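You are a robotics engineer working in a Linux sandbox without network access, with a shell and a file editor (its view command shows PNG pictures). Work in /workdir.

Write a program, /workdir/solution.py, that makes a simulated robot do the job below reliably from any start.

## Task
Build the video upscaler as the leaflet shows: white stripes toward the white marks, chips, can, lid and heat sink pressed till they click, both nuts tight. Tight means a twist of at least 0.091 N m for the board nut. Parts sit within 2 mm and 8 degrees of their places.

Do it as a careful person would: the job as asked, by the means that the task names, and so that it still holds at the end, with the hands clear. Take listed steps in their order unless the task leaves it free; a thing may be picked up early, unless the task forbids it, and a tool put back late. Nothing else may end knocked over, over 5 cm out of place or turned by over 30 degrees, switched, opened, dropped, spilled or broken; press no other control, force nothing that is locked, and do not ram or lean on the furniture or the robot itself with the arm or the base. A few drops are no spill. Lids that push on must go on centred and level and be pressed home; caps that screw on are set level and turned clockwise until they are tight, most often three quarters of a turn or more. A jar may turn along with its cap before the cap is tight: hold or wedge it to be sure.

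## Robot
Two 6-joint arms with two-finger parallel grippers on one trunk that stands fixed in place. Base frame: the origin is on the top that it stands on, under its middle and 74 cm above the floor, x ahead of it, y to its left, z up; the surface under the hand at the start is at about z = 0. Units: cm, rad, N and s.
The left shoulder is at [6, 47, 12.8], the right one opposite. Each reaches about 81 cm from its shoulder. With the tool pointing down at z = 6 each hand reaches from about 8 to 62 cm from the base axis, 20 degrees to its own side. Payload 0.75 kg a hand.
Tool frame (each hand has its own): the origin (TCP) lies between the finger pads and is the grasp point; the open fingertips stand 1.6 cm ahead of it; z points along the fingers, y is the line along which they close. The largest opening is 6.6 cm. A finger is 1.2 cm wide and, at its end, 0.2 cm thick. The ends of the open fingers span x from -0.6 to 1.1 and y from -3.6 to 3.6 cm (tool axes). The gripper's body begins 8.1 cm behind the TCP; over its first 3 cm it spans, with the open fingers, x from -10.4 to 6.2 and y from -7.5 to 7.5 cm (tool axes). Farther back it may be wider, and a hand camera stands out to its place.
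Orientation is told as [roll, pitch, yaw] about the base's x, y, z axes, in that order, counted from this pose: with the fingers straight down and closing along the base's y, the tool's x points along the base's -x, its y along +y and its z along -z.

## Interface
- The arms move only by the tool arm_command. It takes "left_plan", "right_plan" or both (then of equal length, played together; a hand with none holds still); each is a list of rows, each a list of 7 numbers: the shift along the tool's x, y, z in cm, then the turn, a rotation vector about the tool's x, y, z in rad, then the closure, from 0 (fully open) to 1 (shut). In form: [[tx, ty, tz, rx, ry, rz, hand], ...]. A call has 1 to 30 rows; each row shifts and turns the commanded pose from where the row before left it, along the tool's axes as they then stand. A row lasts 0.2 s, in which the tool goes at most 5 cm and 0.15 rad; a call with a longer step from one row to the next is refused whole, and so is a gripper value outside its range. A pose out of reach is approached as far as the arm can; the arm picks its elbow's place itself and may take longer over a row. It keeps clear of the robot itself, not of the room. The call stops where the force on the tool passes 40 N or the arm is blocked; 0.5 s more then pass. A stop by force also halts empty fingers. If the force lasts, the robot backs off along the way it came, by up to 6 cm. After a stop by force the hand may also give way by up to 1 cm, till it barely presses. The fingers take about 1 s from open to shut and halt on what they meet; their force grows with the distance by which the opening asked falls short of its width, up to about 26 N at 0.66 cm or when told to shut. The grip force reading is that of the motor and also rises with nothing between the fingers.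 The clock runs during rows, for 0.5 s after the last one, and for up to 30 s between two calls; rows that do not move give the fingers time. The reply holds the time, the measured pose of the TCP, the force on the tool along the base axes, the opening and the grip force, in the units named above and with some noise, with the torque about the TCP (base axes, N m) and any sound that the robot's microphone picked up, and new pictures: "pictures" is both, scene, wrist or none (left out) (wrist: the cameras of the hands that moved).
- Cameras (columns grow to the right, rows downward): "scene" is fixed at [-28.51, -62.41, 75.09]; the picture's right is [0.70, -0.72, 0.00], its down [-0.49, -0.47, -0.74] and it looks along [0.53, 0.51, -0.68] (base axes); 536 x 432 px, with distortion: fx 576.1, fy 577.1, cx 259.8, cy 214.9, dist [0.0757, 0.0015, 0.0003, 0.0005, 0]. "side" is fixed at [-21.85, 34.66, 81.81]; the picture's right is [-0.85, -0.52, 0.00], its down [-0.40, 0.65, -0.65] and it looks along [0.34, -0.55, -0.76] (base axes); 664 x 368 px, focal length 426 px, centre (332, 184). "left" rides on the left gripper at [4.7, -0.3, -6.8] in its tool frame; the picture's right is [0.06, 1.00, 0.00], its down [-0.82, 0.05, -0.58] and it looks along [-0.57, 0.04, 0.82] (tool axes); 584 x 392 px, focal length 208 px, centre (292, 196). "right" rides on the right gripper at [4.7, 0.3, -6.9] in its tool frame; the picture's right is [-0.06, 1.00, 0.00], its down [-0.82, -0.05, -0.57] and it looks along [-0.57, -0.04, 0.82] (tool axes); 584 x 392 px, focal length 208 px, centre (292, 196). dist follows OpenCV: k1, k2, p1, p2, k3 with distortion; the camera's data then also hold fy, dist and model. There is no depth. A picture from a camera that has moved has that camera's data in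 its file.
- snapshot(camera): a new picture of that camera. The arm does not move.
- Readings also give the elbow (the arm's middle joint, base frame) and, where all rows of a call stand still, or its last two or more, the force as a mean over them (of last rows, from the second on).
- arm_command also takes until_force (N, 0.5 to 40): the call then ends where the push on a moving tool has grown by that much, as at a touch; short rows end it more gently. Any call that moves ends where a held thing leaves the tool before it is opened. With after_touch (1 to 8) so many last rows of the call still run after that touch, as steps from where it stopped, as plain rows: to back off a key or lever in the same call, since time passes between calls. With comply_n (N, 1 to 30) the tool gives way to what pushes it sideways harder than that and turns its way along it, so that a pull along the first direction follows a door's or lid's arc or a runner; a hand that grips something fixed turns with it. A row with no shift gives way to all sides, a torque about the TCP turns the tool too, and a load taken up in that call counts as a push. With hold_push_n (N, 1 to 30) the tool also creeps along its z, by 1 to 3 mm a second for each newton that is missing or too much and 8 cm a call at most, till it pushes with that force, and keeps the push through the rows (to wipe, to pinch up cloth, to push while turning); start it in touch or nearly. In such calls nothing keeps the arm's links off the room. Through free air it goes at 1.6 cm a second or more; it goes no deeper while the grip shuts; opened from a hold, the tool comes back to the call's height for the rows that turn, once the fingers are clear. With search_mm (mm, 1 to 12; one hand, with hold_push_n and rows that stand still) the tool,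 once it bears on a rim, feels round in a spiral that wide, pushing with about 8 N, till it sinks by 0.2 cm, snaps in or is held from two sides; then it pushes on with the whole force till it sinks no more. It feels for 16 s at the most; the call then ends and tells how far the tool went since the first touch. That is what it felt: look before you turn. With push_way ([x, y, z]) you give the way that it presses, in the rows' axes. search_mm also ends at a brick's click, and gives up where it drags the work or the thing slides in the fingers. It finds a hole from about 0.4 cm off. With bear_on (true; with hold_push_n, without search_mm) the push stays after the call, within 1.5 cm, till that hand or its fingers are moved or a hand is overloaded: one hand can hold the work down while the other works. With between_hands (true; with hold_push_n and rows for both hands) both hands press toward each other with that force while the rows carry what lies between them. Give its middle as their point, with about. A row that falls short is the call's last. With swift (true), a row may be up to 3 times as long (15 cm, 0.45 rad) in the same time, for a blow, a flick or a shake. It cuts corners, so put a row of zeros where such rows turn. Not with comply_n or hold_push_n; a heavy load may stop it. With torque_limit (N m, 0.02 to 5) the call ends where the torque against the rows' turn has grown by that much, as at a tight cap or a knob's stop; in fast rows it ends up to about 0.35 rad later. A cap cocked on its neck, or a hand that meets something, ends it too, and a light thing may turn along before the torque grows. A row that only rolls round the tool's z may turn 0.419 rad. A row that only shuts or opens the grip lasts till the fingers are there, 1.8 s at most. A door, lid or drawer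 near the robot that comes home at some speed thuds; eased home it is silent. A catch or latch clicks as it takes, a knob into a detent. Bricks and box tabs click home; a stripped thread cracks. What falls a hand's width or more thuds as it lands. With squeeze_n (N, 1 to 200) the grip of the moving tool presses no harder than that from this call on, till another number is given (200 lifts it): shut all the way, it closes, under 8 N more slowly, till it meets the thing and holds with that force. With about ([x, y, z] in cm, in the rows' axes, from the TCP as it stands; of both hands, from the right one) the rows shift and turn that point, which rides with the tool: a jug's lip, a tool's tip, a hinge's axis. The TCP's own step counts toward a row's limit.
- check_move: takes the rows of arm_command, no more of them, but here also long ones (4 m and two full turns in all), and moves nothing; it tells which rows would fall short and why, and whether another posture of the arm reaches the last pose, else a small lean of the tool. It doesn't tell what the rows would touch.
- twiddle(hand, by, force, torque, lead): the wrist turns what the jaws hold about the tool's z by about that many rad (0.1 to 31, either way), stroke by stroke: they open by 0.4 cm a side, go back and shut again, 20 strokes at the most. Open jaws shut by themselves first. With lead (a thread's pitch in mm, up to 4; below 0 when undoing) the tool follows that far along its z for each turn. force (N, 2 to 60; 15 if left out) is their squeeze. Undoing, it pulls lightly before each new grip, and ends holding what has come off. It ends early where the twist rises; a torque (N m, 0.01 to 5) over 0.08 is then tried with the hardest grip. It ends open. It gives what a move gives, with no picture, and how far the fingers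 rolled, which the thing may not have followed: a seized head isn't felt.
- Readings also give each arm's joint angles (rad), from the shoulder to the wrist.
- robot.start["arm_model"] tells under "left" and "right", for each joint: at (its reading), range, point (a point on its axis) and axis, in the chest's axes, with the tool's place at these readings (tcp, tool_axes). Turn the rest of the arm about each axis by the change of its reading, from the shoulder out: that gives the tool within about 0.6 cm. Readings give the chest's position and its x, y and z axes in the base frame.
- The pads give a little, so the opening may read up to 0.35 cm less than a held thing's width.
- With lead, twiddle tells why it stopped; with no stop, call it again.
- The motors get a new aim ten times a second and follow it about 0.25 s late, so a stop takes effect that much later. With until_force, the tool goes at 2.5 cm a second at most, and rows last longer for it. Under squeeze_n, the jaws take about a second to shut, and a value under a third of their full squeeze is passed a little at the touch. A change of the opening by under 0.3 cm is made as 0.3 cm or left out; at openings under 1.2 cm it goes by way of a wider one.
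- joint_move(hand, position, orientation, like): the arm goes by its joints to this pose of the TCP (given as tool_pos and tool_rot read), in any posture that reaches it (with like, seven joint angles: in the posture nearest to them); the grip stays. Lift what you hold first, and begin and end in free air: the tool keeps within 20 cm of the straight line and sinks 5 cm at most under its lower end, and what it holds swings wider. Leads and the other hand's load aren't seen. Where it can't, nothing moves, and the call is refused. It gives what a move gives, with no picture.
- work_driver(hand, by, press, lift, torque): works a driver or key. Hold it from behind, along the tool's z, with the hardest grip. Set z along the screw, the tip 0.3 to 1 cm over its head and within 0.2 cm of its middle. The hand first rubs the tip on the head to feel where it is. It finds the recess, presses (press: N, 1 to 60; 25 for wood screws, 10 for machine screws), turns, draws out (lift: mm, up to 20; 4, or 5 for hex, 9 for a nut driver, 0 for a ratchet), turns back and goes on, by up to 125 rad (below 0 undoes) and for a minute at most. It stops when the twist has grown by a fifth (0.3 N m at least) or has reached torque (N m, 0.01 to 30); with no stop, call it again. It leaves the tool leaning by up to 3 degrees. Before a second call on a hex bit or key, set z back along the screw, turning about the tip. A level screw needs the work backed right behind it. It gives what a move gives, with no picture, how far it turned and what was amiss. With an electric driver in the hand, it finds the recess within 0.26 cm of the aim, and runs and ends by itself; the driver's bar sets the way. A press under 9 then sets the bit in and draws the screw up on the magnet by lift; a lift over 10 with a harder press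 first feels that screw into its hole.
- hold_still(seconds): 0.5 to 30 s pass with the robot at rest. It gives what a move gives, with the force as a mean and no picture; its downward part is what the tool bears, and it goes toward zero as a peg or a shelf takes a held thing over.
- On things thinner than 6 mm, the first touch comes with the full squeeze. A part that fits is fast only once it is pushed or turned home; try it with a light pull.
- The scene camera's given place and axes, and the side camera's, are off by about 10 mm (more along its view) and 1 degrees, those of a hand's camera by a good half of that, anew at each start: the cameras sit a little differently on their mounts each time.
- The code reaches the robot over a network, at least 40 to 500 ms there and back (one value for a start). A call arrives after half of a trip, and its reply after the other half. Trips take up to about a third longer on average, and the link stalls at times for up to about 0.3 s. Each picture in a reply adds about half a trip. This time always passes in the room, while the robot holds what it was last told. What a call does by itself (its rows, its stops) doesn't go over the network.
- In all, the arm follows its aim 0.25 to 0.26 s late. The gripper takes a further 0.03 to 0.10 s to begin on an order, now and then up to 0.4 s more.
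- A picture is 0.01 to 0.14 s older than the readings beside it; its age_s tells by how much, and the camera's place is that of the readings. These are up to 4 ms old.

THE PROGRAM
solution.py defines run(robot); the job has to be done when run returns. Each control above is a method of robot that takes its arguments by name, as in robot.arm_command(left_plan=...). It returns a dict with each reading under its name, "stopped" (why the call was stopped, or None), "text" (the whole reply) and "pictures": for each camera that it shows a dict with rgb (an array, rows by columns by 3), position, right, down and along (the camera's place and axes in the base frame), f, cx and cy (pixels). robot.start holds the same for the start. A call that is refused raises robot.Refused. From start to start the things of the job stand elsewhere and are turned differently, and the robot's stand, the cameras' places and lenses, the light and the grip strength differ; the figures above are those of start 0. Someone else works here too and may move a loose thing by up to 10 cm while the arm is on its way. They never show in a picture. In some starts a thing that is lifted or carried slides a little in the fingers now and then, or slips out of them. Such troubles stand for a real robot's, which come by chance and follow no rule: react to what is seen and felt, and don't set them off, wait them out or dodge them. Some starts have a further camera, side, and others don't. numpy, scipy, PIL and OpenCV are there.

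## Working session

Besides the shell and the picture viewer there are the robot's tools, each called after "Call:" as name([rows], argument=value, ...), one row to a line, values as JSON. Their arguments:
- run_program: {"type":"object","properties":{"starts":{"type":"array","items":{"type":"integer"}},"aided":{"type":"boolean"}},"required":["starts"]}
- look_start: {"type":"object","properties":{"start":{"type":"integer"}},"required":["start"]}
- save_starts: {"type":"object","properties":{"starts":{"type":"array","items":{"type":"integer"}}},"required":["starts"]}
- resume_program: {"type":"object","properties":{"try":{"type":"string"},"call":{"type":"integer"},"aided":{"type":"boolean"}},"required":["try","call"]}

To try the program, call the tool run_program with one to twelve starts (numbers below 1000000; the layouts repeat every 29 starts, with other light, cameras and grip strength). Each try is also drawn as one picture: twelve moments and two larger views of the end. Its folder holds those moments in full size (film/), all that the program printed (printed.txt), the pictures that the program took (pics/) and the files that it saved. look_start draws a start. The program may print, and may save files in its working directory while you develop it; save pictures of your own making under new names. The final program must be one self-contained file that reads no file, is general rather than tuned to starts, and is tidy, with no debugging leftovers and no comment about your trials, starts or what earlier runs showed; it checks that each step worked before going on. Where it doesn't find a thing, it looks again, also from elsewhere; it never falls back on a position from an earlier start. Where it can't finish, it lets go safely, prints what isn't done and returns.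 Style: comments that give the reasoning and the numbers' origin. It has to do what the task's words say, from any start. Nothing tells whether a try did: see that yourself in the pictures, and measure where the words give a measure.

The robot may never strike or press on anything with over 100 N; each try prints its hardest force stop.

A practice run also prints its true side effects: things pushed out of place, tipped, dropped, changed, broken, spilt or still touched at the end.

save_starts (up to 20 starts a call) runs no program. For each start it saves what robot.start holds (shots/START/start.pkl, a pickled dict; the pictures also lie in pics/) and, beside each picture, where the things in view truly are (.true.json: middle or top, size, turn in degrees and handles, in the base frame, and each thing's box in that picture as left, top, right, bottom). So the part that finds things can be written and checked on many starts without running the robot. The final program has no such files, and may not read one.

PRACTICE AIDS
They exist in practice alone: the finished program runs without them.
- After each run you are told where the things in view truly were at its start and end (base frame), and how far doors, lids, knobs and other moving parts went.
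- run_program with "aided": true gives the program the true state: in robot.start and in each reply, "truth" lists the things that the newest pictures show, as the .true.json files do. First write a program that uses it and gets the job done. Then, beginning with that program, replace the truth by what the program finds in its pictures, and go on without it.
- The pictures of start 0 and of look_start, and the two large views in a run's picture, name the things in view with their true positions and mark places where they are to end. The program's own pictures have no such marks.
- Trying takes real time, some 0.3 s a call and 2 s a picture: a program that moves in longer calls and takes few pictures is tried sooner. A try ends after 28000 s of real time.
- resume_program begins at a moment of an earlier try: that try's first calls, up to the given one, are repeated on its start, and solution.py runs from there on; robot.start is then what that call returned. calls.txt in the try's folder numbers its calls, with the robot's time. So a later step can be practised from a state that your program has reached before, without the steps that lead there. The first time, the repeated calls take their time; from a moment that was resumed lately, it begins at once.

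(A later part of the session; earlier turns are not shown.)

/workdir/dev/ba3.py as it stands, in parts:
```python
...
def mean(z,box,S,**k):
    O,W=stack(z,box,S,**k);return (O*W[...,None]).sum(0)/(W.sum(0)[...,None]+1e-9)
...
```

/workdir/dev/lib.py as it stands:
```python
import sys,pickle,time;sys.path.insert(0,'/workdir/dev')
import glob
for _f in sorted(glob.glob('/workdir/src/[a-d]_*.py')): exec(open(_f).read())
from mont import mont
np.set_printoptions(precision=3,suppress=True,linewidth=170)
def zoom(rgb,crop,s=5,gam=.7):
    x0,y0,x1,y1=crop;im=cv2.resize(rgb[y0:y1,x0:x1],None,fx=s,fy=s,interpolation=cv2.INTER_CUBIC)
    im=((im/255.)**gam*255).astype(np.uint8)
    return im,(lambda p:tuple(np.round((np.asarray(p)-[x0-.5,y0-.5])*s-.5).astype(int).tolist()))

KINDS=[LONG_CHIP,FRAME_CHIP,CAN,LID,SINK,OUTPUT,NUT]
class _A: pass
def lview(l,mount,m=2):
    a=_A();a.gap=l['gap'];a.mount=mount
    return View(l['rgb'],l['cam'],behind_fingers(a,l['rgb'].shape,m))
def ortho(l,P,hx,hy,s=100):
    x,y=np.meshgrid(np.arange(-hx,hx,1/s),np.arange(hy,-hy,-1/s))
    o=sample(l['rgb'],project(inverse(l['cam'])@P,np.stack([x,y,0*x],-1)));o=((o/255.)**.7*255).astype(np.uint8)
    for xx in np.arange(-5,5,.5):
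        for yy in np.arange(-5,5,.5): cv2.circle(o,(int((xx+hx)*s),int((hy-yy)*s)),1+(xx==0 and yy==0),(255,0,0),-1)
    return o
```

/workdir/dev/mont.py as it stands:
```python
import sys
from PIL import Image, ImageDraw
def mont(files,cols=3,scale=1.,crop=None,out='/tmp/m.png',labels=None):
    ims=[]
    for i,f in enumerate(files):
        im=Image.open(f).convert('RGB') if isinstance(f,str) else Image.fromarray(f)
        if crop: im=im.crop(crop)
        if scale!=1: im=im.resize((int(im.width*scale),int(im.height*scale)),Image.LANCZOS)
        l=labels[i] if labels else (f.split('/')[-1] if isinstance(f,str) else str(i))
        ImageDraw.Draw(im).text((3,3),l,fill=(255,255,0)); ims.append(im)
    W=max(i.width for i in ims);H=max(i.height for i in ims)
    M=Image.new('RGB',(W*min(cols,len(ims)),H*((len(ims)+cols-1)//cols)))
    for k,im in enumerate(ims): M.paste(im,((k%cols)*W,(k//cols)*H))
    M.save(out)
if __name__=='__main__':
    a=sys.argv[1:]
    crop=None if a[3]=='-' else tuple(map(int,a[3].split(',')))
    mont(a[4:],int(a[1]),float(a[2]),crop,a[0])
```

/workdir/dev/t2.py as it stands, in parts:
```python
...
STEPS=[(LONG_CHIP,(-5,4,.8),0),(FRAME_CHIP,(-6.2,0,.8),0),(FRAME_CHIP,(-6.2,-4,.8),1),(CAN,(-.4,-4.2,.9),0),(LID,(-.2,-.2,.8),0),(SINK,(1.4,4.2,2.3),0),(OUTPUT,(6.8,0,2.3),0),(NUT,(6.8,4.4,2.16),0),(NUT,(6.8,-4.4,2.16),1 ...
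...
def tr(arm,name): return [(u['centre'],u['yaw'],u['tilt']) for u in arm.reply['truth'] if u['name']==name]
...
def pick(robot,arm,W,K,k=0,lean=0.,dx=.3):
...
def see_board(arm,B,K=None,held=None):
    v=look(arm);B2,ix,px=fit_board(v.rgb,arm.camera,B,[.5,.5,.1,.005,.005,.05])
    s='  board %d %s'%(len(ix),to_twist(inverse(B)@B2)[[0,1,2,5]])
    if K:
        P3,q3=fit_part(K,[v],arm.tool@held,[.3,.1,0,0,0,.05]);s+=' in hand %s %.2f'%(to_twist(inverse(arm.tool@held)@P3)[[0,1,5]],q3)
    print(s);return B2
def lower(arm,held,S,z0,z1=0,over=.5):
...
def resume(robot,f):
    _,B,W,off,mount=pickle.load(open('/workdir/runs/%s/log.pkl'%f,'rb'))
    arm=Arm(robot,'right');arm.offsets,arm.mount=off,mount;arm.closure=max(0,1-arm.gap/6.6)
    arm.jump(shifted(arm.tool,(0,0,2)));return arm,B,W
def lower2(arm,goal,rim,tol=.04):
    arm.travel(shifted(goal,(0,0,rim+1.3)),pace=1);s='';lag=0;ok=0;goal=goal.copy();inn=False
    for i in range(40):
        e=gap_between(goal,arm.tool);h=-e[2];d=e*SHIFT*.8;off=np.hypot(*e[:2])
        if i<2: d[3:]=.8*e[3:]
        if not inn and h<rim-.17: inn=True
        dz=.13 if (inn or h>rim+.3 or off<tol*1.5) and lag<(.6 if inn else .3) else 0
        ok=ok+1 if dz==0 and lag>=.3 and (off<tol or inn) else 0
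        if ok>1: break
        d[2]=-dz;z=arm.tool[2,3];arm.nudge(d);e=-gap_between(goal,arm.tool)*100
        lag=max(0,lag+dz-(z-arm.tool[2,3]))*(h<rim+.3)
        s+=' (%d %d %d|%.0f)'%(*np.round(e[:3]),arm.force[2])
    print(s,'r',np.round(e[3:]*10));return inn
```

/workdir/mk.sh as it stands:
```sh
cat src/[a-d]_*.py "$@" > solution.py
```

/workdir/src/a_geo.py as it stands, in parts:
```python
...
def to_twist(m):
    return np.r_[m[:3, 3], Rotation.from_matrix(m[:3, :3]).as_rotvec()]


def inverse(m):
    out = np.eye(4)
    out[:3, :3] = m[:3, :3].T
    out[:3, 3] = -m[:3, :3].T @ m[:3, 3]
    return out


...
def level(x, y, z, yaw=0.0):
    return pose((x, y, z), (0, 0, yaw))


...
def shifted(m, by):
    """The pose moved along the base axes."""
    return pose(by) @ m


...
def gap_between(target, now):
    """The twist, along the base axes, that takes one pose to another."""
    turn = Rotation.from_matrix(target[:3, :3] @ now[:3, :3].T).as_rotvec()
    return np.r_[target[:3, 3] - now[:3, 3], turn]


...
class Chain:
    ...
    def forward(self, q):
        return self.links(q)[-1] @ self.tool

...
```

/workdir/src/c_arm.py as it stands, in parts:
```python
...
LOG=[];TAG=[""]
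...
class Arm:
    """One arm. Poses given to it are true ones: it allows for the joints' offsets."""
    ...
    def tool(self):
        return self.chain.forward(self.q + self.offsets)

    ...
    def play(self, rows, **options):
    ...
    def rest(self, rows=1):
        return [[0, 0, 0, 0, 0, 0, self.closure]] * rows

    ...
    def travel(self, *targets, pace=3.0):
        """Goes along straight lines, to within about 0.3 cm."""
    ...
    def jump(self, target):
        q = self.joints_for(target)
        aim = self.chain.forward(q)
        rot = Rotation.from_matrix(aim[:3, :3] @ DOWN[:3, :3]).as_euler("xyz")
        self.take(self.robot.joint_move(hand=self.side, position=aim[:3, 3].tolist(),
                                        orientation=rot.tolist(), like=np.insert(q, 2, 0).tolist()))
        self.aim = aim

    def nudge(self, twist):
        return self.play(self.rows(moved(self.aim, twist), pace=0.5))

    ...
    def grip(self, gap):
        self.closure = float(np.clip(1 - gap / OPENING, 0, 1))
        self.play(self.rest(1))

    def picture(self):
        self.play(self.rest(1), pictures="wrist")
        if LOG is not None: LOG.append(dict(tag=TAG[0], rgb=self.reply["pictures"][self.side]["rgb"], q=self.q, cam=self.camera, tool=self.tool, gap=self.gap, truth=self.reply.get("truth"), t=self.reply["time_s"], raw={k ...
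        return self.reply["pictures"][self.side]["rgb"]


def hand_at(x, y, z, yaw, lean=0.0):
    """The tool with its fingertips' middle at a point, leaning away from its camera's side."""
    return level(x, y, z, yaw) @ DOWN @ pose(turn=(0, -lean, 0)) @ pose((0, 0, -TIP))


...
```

View /workdir/runs/017_start2/film.png

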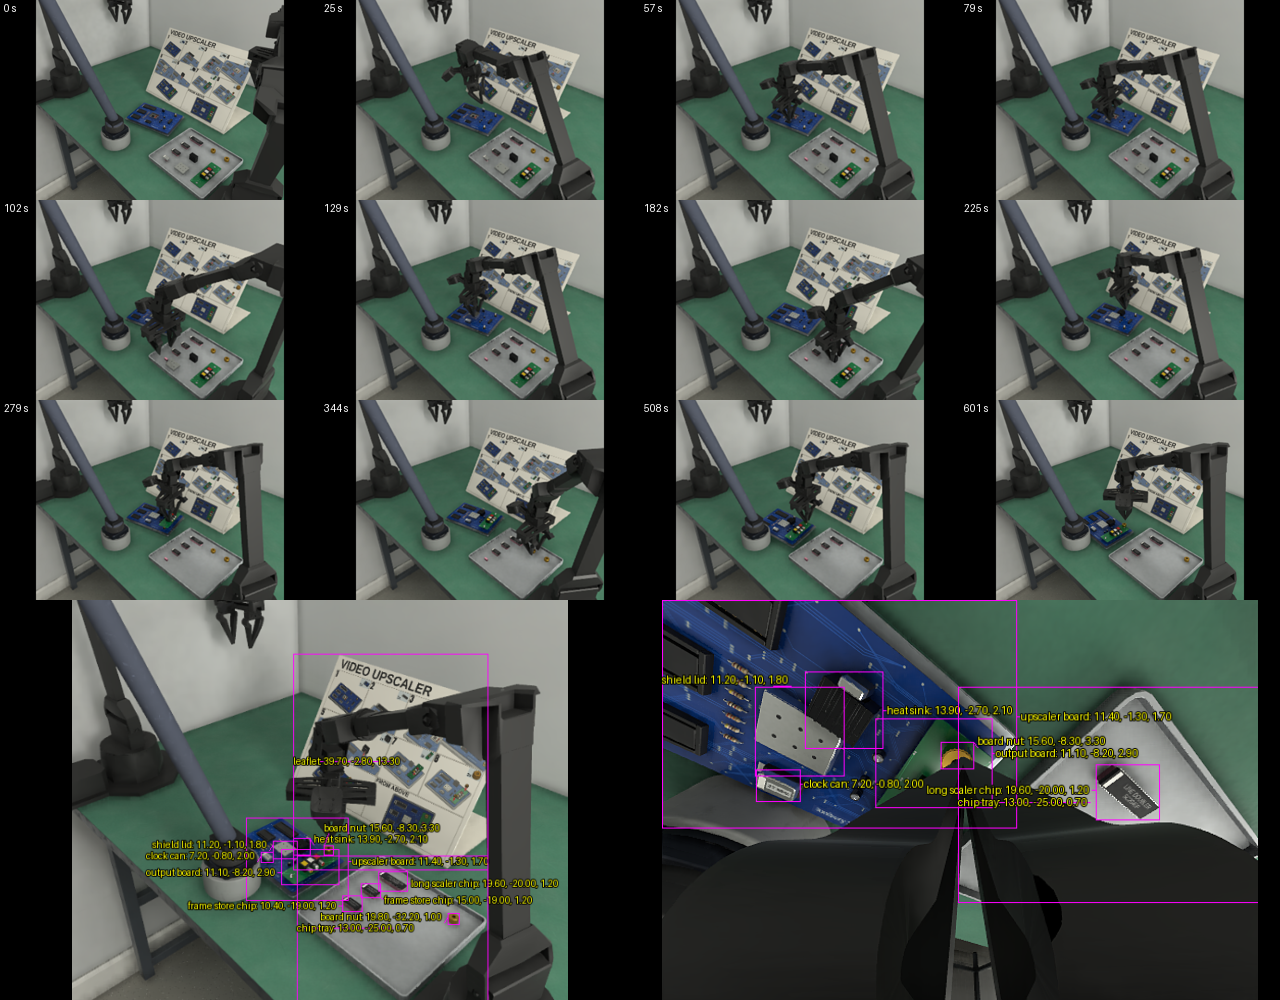

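```bash
cd /workdir && cat > dev/e12.py <<'E'
def run(robot):
    arm=Arm(robot,'right');left=Arm(robot,'left')
    if left.tool[1,3]<30:
        left.play(left.rows(left.chain.forward(left.q+[0,-.3,.2,0,0,0])));left.travel(hand_at(26,42,26,0))
    arm.closure=.75
    arm.travel(hand_at(18,-25,18,np.pi/2));arm.jump(hand_at(18,0,10,np.pi/2))
    first=True
    for y in (0,4,10):
      s='y=%d:'%y
      for yaw in (0,.5,1.,1.3,1.57,1.9,2.2,2.6,3.1):
        ok=None
        for x in np.arange(15,4,-1.):
            T0=hand_at(18,y,3,yaw);T=hand_at(x,y,3,yaw)
            rows=[list(map(float,[*to_twist(inverse(arm.aim)@T0),.75])),list(map(float,[*to_twist(inverse(T0)@T),.75]))]
            r=robot.check_move(right_plan=rows)
            if first: print(r);first=False
            if 'short' in r['text'] and 'no row' not in r['text'].lower():
                if y==0 and yaw==0: print(r['text'])
                break
            ok=x
        s+=' %.1f:%s'%(yaw,ok)
      print(s)
E
sh mk.sh dev/t2.py dev/e12.py
```

```text
(no output)
```

Call:
run_program(starts=[9], aided=true)

```text
start 9: the program ran to its end; ended at 33 s after 270 calls; force stops 0; side effects: none; picture: runs/018_start9/film.png
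truly, at the start (base frame, cm): upscaler board middle [13.3, 10.1, 1.7], turned -92.0 degrees; output board middle [8.4, -28.0, 1.1], turned -84.0 degrees; long scaler chip middle [16.1, -15.9, 1.2], turned -84.0 degrees; frame store chip middle [11.4, -15.4, 1.2], turned -84.0 degrees; frame store chip middle [6.9, -15.9, 1.2], turned -84.0 degrees; clock can middle [2.5, -16.2, 1.3], turned -84.0 degrees; shield lid middle [3.9, -22.1, 0.8], turned -84.0 degrees; heat sink middle [9.5, -21.4, 1.5], turned -84.0 degrees; board nut middle [17.1, -22.8, 1.0], turned -84.0 degrees; board nut middle [17.7, -28.0, 1.0], turned -84.0 degrees; chip tray middle [10.1, -21.6, 0.7], turned -84.0 degrees; leaflet middle [34.1, 0.7, 13.3], turned -89.0 degrees
truly, at the end (base frame, cm): upscaler board middle [13.3, 10.1, 1.7], turned -92.0 degrees; output board middle [8.4, -28.0, 1.1], turned -84.0 degrees; long scaler chip middle [16.1, -15.9, 1.2], turned -84.0 degrees; frame store chip middle [11.4, -15.4, 1.2], turned -84.0 degrees; frame store chip middle [6.9, -15.9, 1.2], turned -84.0 degrees; clock can middle [2.5, -16.2, 1.3], turned -84.0 degrees; shield lid middle [3.9, -22.1, 0.8], turned -84.0 degrees; heat sink middle [9.5, -21.4, 1.5], turned -84.0 degrees; board nut middle [17.1, -22.8, 1.0], turned -84.0 degrees; board nut middle [17.7, -28.0, 1.0], turned -84.0 degrees; leaflet middle [34.1, 0.7, 13.3], turned -89.0 degrees; chip tray middle [10.1, -21.6, 0.7], turned -84.0 degrees
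{'stopped': None, 'text': 'every row is in reach', 'every row is in reach': '', 'truth': [{'name': 'upscaler board', 'centre': [13.3, 10.1, 1.7], 'size': [19.6, 13.6, 3.3], 'yaw': -92.0, 'tilt': 0, 'foot_top_z': [0.0, 3.3]}, {'name': 'output board', 'centre': [8.4, -28.0, 1.1], 'size': [3.8, 10.6, 1.5], 'yaw': -84.0, 'tilt': 0, 'foot_top_z': [0.4, 1.9]}, {'name': 'long scaler chip', 'centre': [16.1, -15.9, 1.2], 'size': [5.2, 1.6, 0.7], 'yaw': -84.0, 'tilt': 0, 'foot_top_z': [0.9, 1.5]}, {'name': 'frame store chip', 'centre': [11.4, -15.4, 1.2], 'size': [3.2, 1.6, 0.7], 'yaw': -84.0, 'tilt': 0, 'foot_top_z': [0.9, 1.5]}, {'name': 'frame store chip', 'centre': [6.9, -15.9, 1.2], 'size': [3.2, 1.6, 0.7], 'yaw': -84.0, 'tilt': 0, 'foot_top_z': [0.9, 1.5]}, {'name': 'clock can', 'centre': [2.5, -16.2, 1.3], 'size': [2.0, 1.3, 0.9], 'yaw': -84.0, 'tilt': 0, 'foot_top_z': [0.9, 1.7]}, {'name': 'shield lid', 'centre': [3.9, -22.1, 0.8], 'size': [3.6, 3.0, 0.8], 'yaw': -84.0, 'tilt': 0, 'foot_top_z': [0.4, 1.2]}, {'name': 'heat sink', 'centre': [9.5, -21.4, 1.5], 'size': [2.4, 1.3, 2.2], 'yaw': -84.0, 'tilt': 0, 'foot_top_z': [0.4, 2.6]}, {'name': 'board nut', 'centre': [17.1, -22.8, 1.0], 'size': [1.5, 1.5, 1.2], 'yaw': -84.0, 'tilt': 0, 'foot_top_z': [0.4, 1.6]}, {'name': 'board nut', 'centre': [17.7, -28.0, 1.0], 'size': [1.5, 1.5, 1.2], 'yaw': -84.0, 'tilt': 0, 'foot_top_z': [0.4, 1.6]}, {'name': 'leaflet', 'centre': [34.1, 0.7, 13.3], 'size': [42.0, 19.3, 26.5], 'yaw': -89.0, 'tilt': 0, 'foot_top_z': [0.0, 26.5]}, {'name': 'chip tray', 'centre': [10.1, -21.6, 0.7], 'size': [22.2, 21.2, 1.3], 'yaw': -84.0, 'tilt': 0, 'foot_top_z': [0.0, 1.3]}], 'pictures': {}}
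right hand would fall short: row 2 (row 2: the arm would meet the robot's body; short by 1.0 cm and 0.0 rad; no clear posture reaches the last pose from here)
y=0: 0.0:7.0 0.5:8.0 1.0:8.0 1.3:9.0 1.6:9.0 1.9:9.0 2.2:8.0 2.6:7.0 3.1:11.0
y=4: 0.0:6.0 0.5:6.0 1.0:6.0 1.3:7.0 1.6:7.0 1.9:8.0 2.2:9.0 2.6:6.0 3.1:6.0
y=10: 0.0:5.0 0.5:5.0 1.0:5.0 1.3:5.0 1.6:5.0 1.9:5.0 2.2:5.0 2.6:5.0 3.1:5.0
```

```bash
cd /workdir && python - <<'E'
s=open('dev/t2.py').read()
s=s[:s.index('def lower2')]+'''
def lower2(arm,goal,rim,over=.45):
    arm.travel(shifted(goal,(0,0,rim+1.3)),pace=1);s='';lag=0;goal=goal.copy()
    r=goal[:3,3]-arm.chain.points[0];r[2]=0;r/=np.linalg.norm(r);t=np.array([r[1],-r[0],0])
    for i in range(45):
        e=gap_between(goal,arm.tool);h=-e[2];d=np.zeros(6);d[:3]=.9*t*(t@e[:3])+.5*r*(r@e[:3])
        if i<3: d[3:]=.8*e[3:]
        d[2]=-.13;z=arm.tool[2,3];arm.nudge(d);e=-gap_between(goal,arm.tool)*100
        lag=max(0,lag+.13-(z-arm.tool[2,3]))*(h<rim+.15)
        s+=' (%d %d %d|%.0f)'%(round(t@e[:3]),round(r@e[:3]),round(e[2]),arm.force[2])
        if lag>over: break
    print(s,'r',np.round(e[3:]*10));return e[2]/100
'''
open('dev/t2.py','w').write(s)
E
cat > dev/e11.py <<'E'
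def run(robot):
    arm,B,W=resume(robot,'016_start2')
    try:
        K,seat,k=STEPS[7]
        arm.travel(hand_at(18,-26,10,np.pi/2));arm.picture();robot.start['truth']=arm.reply['truth']
        held=pick(robot,arm,W,K,0,dx=0)
        S=lambda dx=0,dy=0:B@level(*seat)@level(dx,dy,0)
        G=lambda h:shifted(S()@inverse(held),(0,0,h))
        arm.travel(G(4.5),G(2.));B=see_board(arm,B,K,held)
        lower2(arm,G(0),.55,.3)
        def st(): 
            e=-gap_between(G(0),arm.tool);return '(%d %d %d f%d,%d,%d m%.2f)'%(*np.round(e[:3]*100),*np.round(arm.force),arm.reply['right_moment'][2])
        def roll(a,step=.2,down=0,**kw):
            n=int(np.ceil(abs(a)/step));return arm.play([[0,0,down/n,0,0,a/n,arm.closure]]*n,**kw)
        roll(1.2);print(st());arm.nudge([0,0,.35,0,0,0]);print(st())
        for i in range(20):
            arm.grip(2.3);s=st();roll(-2.4,.4);s+=st();arm.grip(0);s+=st()+'%.2f'%arm.gap
            q=arm.q[5];ok=roll(2.4,.2,torque_limit=.06);print(i,s,st(),'%.2f'%(arm.q[5]-q))
            if not ok: break
        arm.picture();print(tr(arm,K.name),tr(arm,'upscaler board'))
    finally: pickle.dump((LOG,B,W,arm.offsets,arm.mount),open('log.pkl','wb'))
E
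sh mk.sh dev/t2.py dev/e11.py
```

```text
(no output)
```

Call:
resume_program(try="016_start2", call=288, aided=true)

```text
start 2: the program ran to its end; ended at 495 s after 111 calls; force stops 0; side effects: up nut is still touched; picture: runs/019_start2/film.png
truly, at the start (base frame, cm): upscaler board middle [18.4, -0.2, 1.7], turned -75.0 degrees; output board middle [10.6, -31.2, 1.1], turned -90.0 degrees; long scaler chip middle [19.6, -20.0, 1.2], turned -90.0 degrees; frame store chip middle [15.0, -19.0, 1.2], turned -90.0 degrees; frame store chip middle [10.4, -19.0, 1.2], turned -90.0 degrees; clock can middle [6.0, -18.8, 1.3], turned -90.0 degrees; shield lid middle [6.8, -24.8, 0.8], turned -90.0 degrees; heat sink middle [12.4, -24.8, 1.5], turned -90.0 degrees; board nut middle [19.8, -27.0, 1.0], turned -90.0 degrees; board nut middle [19.8, -32.2, 1.0], turned -90.0 degrees; chip tray middle [13.0, -25.0, 0.7], turned -90.0 degrees; leaflet middle [39.7, -2.8, 13.3], turned -90.0 degrees
truly, at the end (base frame, cm): upscaler board middle [18.2, -0.3, 1.7], turned -76.0 degrees; output board middle [19.9, -6.8, 2.9], turned -76.0 degrees; long scaler chip middle [19.6, -20.0, 1.2], turned -90.0 degrees; frame store chip middle [15.0, -19.0, 1.2], turned -90.0 degrees; frame store chip middle [10.4, -19.0, 1.2], turned -90.0 degrees; clock can middle [14.1, -0.9, 2.0], turned -75.0 degrees; shield lid middle [18.0, -0.2, 1.8], turned -76.0 degrees; heat sink middle [21.2, -1.0, 2.1], turned -82.0 degrees; board nut middle [24.2, -5.8, 3.0], turned -77.0 degrees; board nut middle [19.8, -32.2, 1.0], turned -90.0 degrees; leaflet middle [39.7, -2.8, 13.3], turned -90.0 degrees; chip tray middle [13.0, -25.0, 0.7],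 turned -90.0 degrees
 (-4 6 163|0) (-5 5 164|0) (-4 4 164|0) (-4 5 160|0) (-5 9 159|0) (3 10 153|1) (1 1 135|-0) (2 -2 130|1) (4 -5 122|-0) (3 -6 116|1) (3 -1 114|0) (5 3 109|1) (4 7 108|1) (5 5 99|0) (3 4 93|1) (3 5 88|2) (-1 -4 67|1) (-2 1 62|2) (0 0 54|7) (0 0 54|12) (0 0 54|14) r [ 24. -13.   1.]
(1 -1 51 f-1,-3,6 m0.05)
(1 -1 51 f-1,-3,3 m0.00)
0 (-5 0 46 f0,-1,1 m0.03)(-5 -7 42 f0,-2,1 m-0.05)(-13 -9 37 f-1,-2,3 m-0.01)1.39 (3 -5 36 f0,-1,2 m0.02) 2.39
1 (-4 -5 34 f-1,-1,1 m-0.01)(-13 -4 31 f-1,0,1 m0.01)(-10 -4 26 f1,1,4 m-0.01)1.39 (-5 -9 26 f0,-2,0 m0.03) 2.39
2 (-15 -12 27 f-1,-2,0 m0.05)(-17 -11 26 f0,-1,0 m0.02)(-17 -10 25 f0,0,2 m0.01)1.39 (-5 -12 23 f0,0,1 m0.05) 2.38
3 (-5 -8 22 f1,1,1 m0.00)(-8 -9 21 f0,-1,0 m-0.04)(-5 -11 20 f1,0,2 m0.02)1.39 (-14 -16 16 f0,1,4 m0.03) 2.39
4 (-15 -15 16 f0,0,1 m0.04)(-16 -9 15 f-1,-2,1 m0.03)(-15 -9 14 f0,0,2 m-0.01)1.42 (-13 -15 10 f1,2,2 m0.06) 2.39
5 (-14 -15 9 f0,0,1 m0.02)(-17 -12 8 f0,0,-1 m0.00)(-16 -14 8 f0,-1,1 m-0.04)1.39 (-15 -13 5 f0,1,2 m0.05) 2.39
6 (-16 -13 5 f0,0,1 m0.03)(-18 -15 5 f-1,-3,0 m-0.02)(-18 -15 5 f-1,-3,0 m0.01)1.39 (-12 -14 1 f1,2,0 m0.02) 2.39
7 (-14 -14 1 f0,0,0 m0.06)(-17 -19 2 f1,1,1 m0.02)(-17 -17 5 f-1,-2,0 m0.01)1.39 (-14 -16 3 f1,1,2 m0.07) 2.39
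8 (-15 -16 2 f0,0,1 m0.03)(-15 -16 3 f1,-1,0 m-0.07)(-14 -17 3 f-1,-2,0 m-0.05)1.39 (-15 -17 0 f-1,-2,-1 m-0.01) 2.39
9 (-16 -16 0 f-1,-2,-1 m0.02)(-19 -14 1 f0,-1,0 m0.04)(-15 -12 2 f0,-1,0 m-0.01)1.39 (-12 -11 0 f1,1,-1 m0.03) 2.40
10 (-16 -12 3 f0,0,0 m0.03)(-17 -12 2 f1,0,0 m-0.02)(-17 -13 2 f0,0,0 m0.01)1.39 (-15 -13 0 f2,2,0 m0.03) 2.39
11 (-16 -14 0 f0,0,-1 m0.01)(-17 -19 -4 f0,1,0 m0.04)(-14 -15 -3 f0,0,0 m0.01)1.39 (-15 -16 -5 f1,1,1 m0.05) 2.39
12 (-17 -16 -6 f0,0,-1 m0.00)(-16 -15 -5 f1,2,0 m-0.03)(-16 -15 -5 f0,0,0 m-0.02)1.39 (-15 -16 -7 f2,2,0 m0.04) 2.39
13 (-17 -18 -8 f0,0,-1 m0.02)(-19 -18 -7 f0,0,0 m0.03)(-18 -18 -7 f0,0,0 m-0.03)1.39 (-24 -21 -9 f1,-1,6 m0.02) 2.40
14 (-20 -14 -8 f1,1,2 m0.01)(-19 -16 -8 f0,0,-2 m-0.01)(-19 -20 -8 f0,1,0 m0.01)1.39 (-28 -22 -13 f1,2,3 m0.04) 2.39
   EXTRA 493.7 {'stopped in row 7 (right hand)': 'the torque grew by the amount asked; the commanded pose is now the measured one'} stopped in row 7 (right hand): the torque grew by the amount asked; the commanded pose is now the measured one
15 (-26 -17 -13 f1,2,1 m0.01)(-23 -15 -12 f-1,2,0 m0.00)(-20 -17 -12 f1,1,0 m0.02)1.39 (-30 -23 -12 f1,0,0 m-0.11) 1.25
[([24.2, -5.8, 3.0], -77.0, 0), ([19.8, -32.2, 1.0], -90.0, 0)] [([18.2, -0.3, 1.7], -76.0, 0)]
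```

```bash
cd /workdir && tail -2 runs/019_start2/calls.txt; cat > dev/e13.py <<'E'
def run(robot):
    _,B,W,off,mount=pickle.load(open('/workdir/runs/019_start2/log.pkl','rb'))
    arm=Arm(robot,'right');arm.offsets,arm.mount=off,mount;arm.closure=1
    def mom():
        m=[]
        for _ in range(4): arm.play(arm.rest(1));m.append(arm.reply['right_moment'][2])
        return np.mean(m)
    arm.play(arm.rest(4));print([k for k in arm.reply if k.startswith('right')])
    q0=arm.q[5];a=0
    for i in range(24):
        arm.play([[0,0,0,0,0,.02,1]]);a+=.02;m=mom()
        s='%.2f q %.3f m %.3f f%s'%(a,arm.q[5]-q0,m,arm.force.round())
        if i%4==3: arm.picture();s+=str(tr(arm,'upscaler board'))+str(tr(arm,'board nut')[0])
        print(s)
E
sh mk.sh dev/t2.py dev/e13.py
```

```text
398 493.7 s arm_command
399 494.5 s arm_command
```

Call:
resume_program(try="019_start2", call=399, aided=true)

```text
start 2: the program ran to its end; ended at 596 s after 127 calls; force stops 0; side effects: up nut is still touched; picture: runs/020_start2/film.png
truly, at the start (base frame, cm): upscaler board middle [18.4, -0.2, 1.7], turned -75.0 degrees; output board middle [10.6, -31.2, 1.1], turned -90.0 degrees; long scaler chip middle [19.6, -20.0, 1.2], turned -90.0 degrees; frame store chip middle [15.0, -19.0, 1.2], turned -90.0 degrees; frame store chip middle [10.4, -19.0, 1.2], turned -90.0 degrees; clock can middle [6.0, -18.8, 1.3], turned -90.0 degrees; shield lid middle [6.8, -24.8, 0.8], turned -90.0 degrees; heat sink middle [12.4, -24.8, 1.5], turned -90.0 degrees; board nut middle [19.8, -27.0, 1.0], turned -90.0 degrees; board nut middle [19.8, -32.2, 1.0], turned -90.0 degrees; chip tray middle [13.0, -25.0, 0.7], turned -90.0 degrees; leaflet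 middle [39.7, -2.8, 13.3], turned -90.0 degrees
truly, at the end (base frame, cm): upscaler board middle [18.2, -0.3, 1.7], turned -76.0 degrees; output board middle [19.9, -6.8, 2.9], turned -76.0 degrees; long scaler chip middle [19.6, -20.0, 1.2], turned -90.0 degrees; frame store chip middle [15.0, -19.0, 1.2], turned -90.0 degrees; frame store chip middle [10.4, -19.0, 1.2], turned -90.0 degrees; clock can middle [14.1, -0.9, 2.0], turned -75.0 degrees; shield lid middle [18.0, -0.1, 1.8], turned -76.0 degrees; heat sink middle [21.2, -1.0, 2.1], turned -82.0 degrees; board nut middle [24.2, -5.8, 3.0], turned -98.0 degrees; board nut middle [19.8, -32.2, 1.0], turned -90.0 degrees; leaflet middle [39.7, -2.8, 13.3], turned -90.0 degrees; chip tray middle [13.0, -25.0, 0.7], turned -90.0 degrees
['right_tool_pos', 'right_tool_rot', 'right_ft_force', 'right_mean force', 'right_moment', 'right_finger_gap', 'right_finger_force', 'right_joint angles', 'right_elbow', "right joints allow a turn about the tool's z of"]
0.02 q 0.002 m 0.080 f[ 1.  1. -0.]
0.04 q 0.021 m 0.103 f[1. 1. 0.]
0.06 q 0.038 m 0.107 f[-1. -2.  1.]
0.08 q 0.058 m 0.137 f[-1. -2.  1.][([18.2, -0.3, 1.7], -76.0, 0)]([24.2, -5.8, 3.0], -79.0, 0)
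0.10 q 0.078 m 0.120 f[-1. -2.  1.]
0.12 q 0.099 m 0.117 f[-1. -2.  1.]
0.14 q 0.118 m 0.143 f[0. 1. 2.]
0.16 q 0.140 m 0.122 f[1. 1. 1.][([18.2, -0.3, 1.7], -76.0, 0)]([24.2, -5.8, 3.0], -83.0, 0)
0.18 q 0.158 m 0.130 f[-1. -2.  1.]
0.20 q 0.178 m 0.155 f[-1. -2.  1.]
0.22 q 0.195 m 0.140 f[-1. -2.  1.]
0.24 q 0.215 m 0.168 f[1. 2. 0.][([18.2, -0.3, 1.7], -76.0, 0)]([24.2, -5.8, 3.0], -87.0, 0)
0.26 q 0.231 m 0.147 f[-1. -2. -0.]
0.28 q 0.252 m 0.168 f[-1. -2.  0.]
0.30 q 0.272 m 0.173 f[ 0. -0.  3.]
0.32 q 0.290 m 0.143 f[-1. -2. -0.][([18.2, -0.3, 1.7], -76.0, 0)]([24.2, -5.8, 3.0], -90.0, 0)
0.34 q 0.317 m 0.158 f[1. 0. 3.]
0.36 q 0.335 m 0.152 f[-1. -2. -0.]
0.38 q 0.354 m 0.150 f[ 1. -0.  3.]
0.40 q 0.370 m 0.170 f[-0. -3. -0.][([18.2, -0.3, 1.7], -76.0, 0)]([24.2, -5.8, 3.0], -94.0, 0)
0.42 q 0.391 m 0.163 f[-1. -3.  1.]
0.44 q 0.416 m 0.175 f[ 0. -0.  3.]
0.46 q 0.433 m 0.180 f[-1. -3.  0.]
0.48 q 0.452 m 0.165 f[0. 0. 3.][([18.2, -0.3, 1.7], -76.0, 0)]([24.2, -5.8, 3.0], -98.0, 0)
```

```bash
cd /workdir && cat > dev/e13.py <<'E'
def run(robot):
    _,B,W,off,mount=pickle.load(open('/workdir/runs/019_start2/log.pkl','rb'))
    arm=Arm(robot,'right');arm.offsets,arm.mount=off,mount;arm.closure=1
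    def mom():
        m=[]
        for _ in range(4): arm.play(arm.rest(1));m.append(arm.reply['right_moment'][2])
        return np.mean(m)
    q0=arm.q[5];a=0
    for i in range(22):
        arm.play([[0,0,0,0,0,.1,1]]);a+=.1;m=mom()
        s='%.2f q %.3f m %.3f'%(a,arm.q[5]-q0,m)
        if i%2==1: arm.picture();s+=str(tr(arm,'upscaler board'))+str(tr(arm,'board nut')[0])
        print(s)
E
sh mk.sh dev/t2.py dev/e13.py
```

```text
(no output)
```

Call:
resume_program(try="019_start2", call=399, aided=true)

```text
start 2: the program ran to its end; ended at 591 s after 121 calls; force stops 0; side effects: up output is still touched; up nut is still touched; picture: runs/021_start2/film.png
truly, at the start (base frame, cm): upscaler board middle [18.4, -0.2, 1.7], turned -75.0 degrees; output board middle [10.6, -31.2, 1.1], turned -90.0 degrees; long scaler chip middle [19.6, -20.0, 1.2], turned -90.0 degrees; frame store chip middle [15.0, -19.0, 1.2], turned -90.0 degrees; frame store chip middle [10.4, -19.0, 1.2], turned -90.0 degrees; clock can middle [6.0, -18.8, 1.3], turned -90.0 degrees; shield lid middle [6.8, -24.8, 0.8], turned -90.0 degrees; heat sink middle [12.4, -24.8, 1.5], turned -90.0 degrees; board nut middle [19.8, -27.0, 1.0], turned -90.0 degrees; board nut middle [19.8, -32.2, 1.0], turned -90.0 degrees; chip tray middle [13.0, -25.0, 0.7], turned -90.0 degrees; leaflet middle [39.7, -2.8, 13.3], turned -90.0 degrees
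truly, at the end (base frame, cm): upscaler board middle [18.7, -0.3, 1.7], turned -77.0 degrees; output board middle [20.2, -6.8, 2.9], turned -77.0 degrees; long scaler chip middle [19.6, -20.0, 1.2], turned -90.0 degrees; frame store chip middle [15.0, -19.0, 1.2], turned -90.0 degrees; frame store chip middle [10.4, -19.0, 1.2], turned -90.0 degrees; clock can middle [14.5, -0.9, 2.0], turned -75.0 degrees; shield lid middle [18.5, -0.1, 1.8], turned -76.0 degrees; heat sink middle [21.6, -1.0, 2.1], turned -83.0 degrees; board nut middle [24.6, -5.9, 3.0], turned -108.0 degrees; board nut middle [19.8, -32.2, 1.0], turned -90.0 degrees; leaflet middle [39.7, -2.8, 13.3], turned -90.0 degrees; chip tray middle [13.0, -25.0, 0.7], turned -90.0 degrees
0.10 q 0.078 m 0.095
0.20 q 0.171 m 0.145[([18.2, -0.3, 1.7], -76.0, 0)]([24.2, -5.8, 3.0], -85.0, 0)
0.30 q 0.273 m 0.163
0.40 q 0.370 m 0.175[([18.2, -0.3, 1.7], -76.0, 0)]([24.2, -5.8, 3.0], -94.0, 0)
0.50 q 0.462 m 0.218
0.60 q 0.571 m 0.160[([18.2, -0.3, 1.7], -76.0, 0)]([24.2, -5.8, 3.0], -98.0, 0)
0.70 q 0.674 m 0.173
0.80 q 0.774 m 0.155[([18.3, -0.3, 1.7], -76.0, 0)]([24.2, -5.8, 3.0], -100.0, 0)
0.90 q 0.877 m 0.068
1.00 q 0.981 m 0.072[([18.3, -0.2, 1.7], -76.0, 0)]([24.3, -5.7, 3.0], -100.0, 0)
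1.10 q 1.076 m 0.093
1.20 q 1.172 m 0.133[([18.3, -0.2, 1.7], -75.0, 0)]([24.3, -5.7, 3.0], -100.0, 0)
1.30 q 1.273 m 0.170
1.40 q 1.366 m 0.258[([18.4, -0.2, 1.7], -75.0, 0)]([24.4, -5.6, 3.0], -105.0, 0)
1.50 q 1.472 m 0.170
1.60 q 1.583 m 0.008[([18.4, -0.1, 1.7], -75.0, 0)]([24.4, -5.6, 3.0], -107.0, 0)
1.70 q 1.692 m -0.020
1.80 q 1.775 m 0.135[([18.4, -0.1, 1.7], -75.0, 0)]([24.4, -5.6, 3.0], -107.0, 0)
1.90 q 1.883 m 0.040
2.00 q 1.969 m 0.247[([18.6, -0.2, 1.7], -76.0, 0)]([24.5, -5.7, 3.0], -107.0, 0)
2.10 q 2.057 m 0.290
2.20 q 2.173 m 0.158[([18.7, -0.3, 1.7], -77.0, 0)]([24.6, -5.9, 3.0], -108.0, 0)
```

```bash
cd /workdir && cat > /tmp/a.py <<'E'
exec(open('dev/lib.py').read())
import json,collections
c=collections.Counter()
for s in range(40):
    st=pickle.load(open(f'shots/{s}/start.pkl','rb'))
    lf=[t for t in json.load(open(f'shots/{s}/pics/000_scene.true.json'))['things'] if 'leaf' in t['name']][0]
    if s<29: print(s,np.round(st['left_tool_pos']),np.round(st['right_tool_pos']),round(st['right_tool_rot'][2],1),lf['centre'][:2],lf['yaw'],end=' | ' if s%2==0 else '\n')
g=[]
for s in range(40):
    st=pickle.load(open(f'shots/{s}/start.pkl','rb'));im=st['pictures']['right']['rgb'].astype(float)
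    r,gg,b=np.moveaxis(im,-1,0);x=(gg-np.maximum(r,b))/(gg+20);g.append(np.median(x[x>.04]))
print(np.round(g,2))
E
python /tmp/a.py
```

```text
0 [29. -0. 21.] [ 34. -41.  27.] 0.0 [40.8, -3.0] -91.0 | 1 [40. 47. 28.] [ 30. -35.  28.] 0.0 [42.0, 0.0] -94.0
2 [40. 47. 25.] [ 28. -37.  25.] 0.0 [39.7, -2.8] -90.0 | 3 [40. 47. 24.] [ 33. -36.  24.] 0.0 [41.7, -1.9] -91.0
4 [29. -1. 21.] [ 32. -46.  26.] 0.0 [40.9, 0.2] -93.0 | 5 [40. 47. 28.] [ 28. -34.  29.] 0.0 [42.7, -4.4] -97.0Traceback (most recent call last):
  File "/tmp/a.py", line 6, in <module>
    lf=[t for t in json.load(open(f'shots/{s}/pics/000_scene.true.json'))['things'] if 'leaf' in t['name']][0]
       ~~~~~~~~~~~~~~~~~~~~~~~~~~~~~~~~~~~~~~~~~~~~~~~~~~~~~~~~~~~~~~~~~~~~~~~~~~~~~~~~~~~~~~~~~~~~~~~~~~~~^^^
IndexError: list index out of range
```

```bash
cd /workdir && cat > /tmp/a.py <<'E'
exec(open('dev/lib.py').read())
P=[];g=[]
for s in range(40):
    st=pickle.load(open(f'shots/{s}/start.pkl','rb'));P.append(st['left_tool_pos']+st['right_tool_pos']+st['right_tool_rot'])
    im=st['pictures']['right']['rgb'].astype(float)
    r,gg,b=np.moveaxis(im,-1,0);x=(gg-np.maximum(r,b))/(gg+20);g.append(np.median(x[x>.04]))
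P=np.array(P);print(P.min(0),P.max(0));print(P[P[:,1]<30][:,:3].round().tolist());print(np.round(g,2))
E
python /tmp/a.py
```

```text
[ 28.77   -1.13   20.28   25.66  -49.82   23.68   -0.009   0.008  -0.003] [ 39.71   47.12   29.37   38.66  -30.23   34.25    0.002   0.014   0.005]
[[29.0, -0.0, 21.0], [29.0, -1.0, 21.0], [29.0, -0.0, 21.0], [29.0, -1.0, 21.0], [29.0, -1.0, 21.0], [29.0, -1.0, 21.0], [29.0, -1.0, 21.0], [29.0, -1.0, 21.0], [29.0, -0.0, 21.0]]
[0.16 0.12 0.14 0.17 0.16 0.19 0.14 0.12 0.14 0.18 0.18 0.19 0.16 0.14 0.15 0.23 0.13 0.12 0.15 0.14 0.16 0.1  0.12 0.16 0.19 0.18 0.19 0.2  0.15 0.19 0.17 0.19 0.14
 0.17 0.19 0.16 0.2  0.16 0.13 0.16]
```

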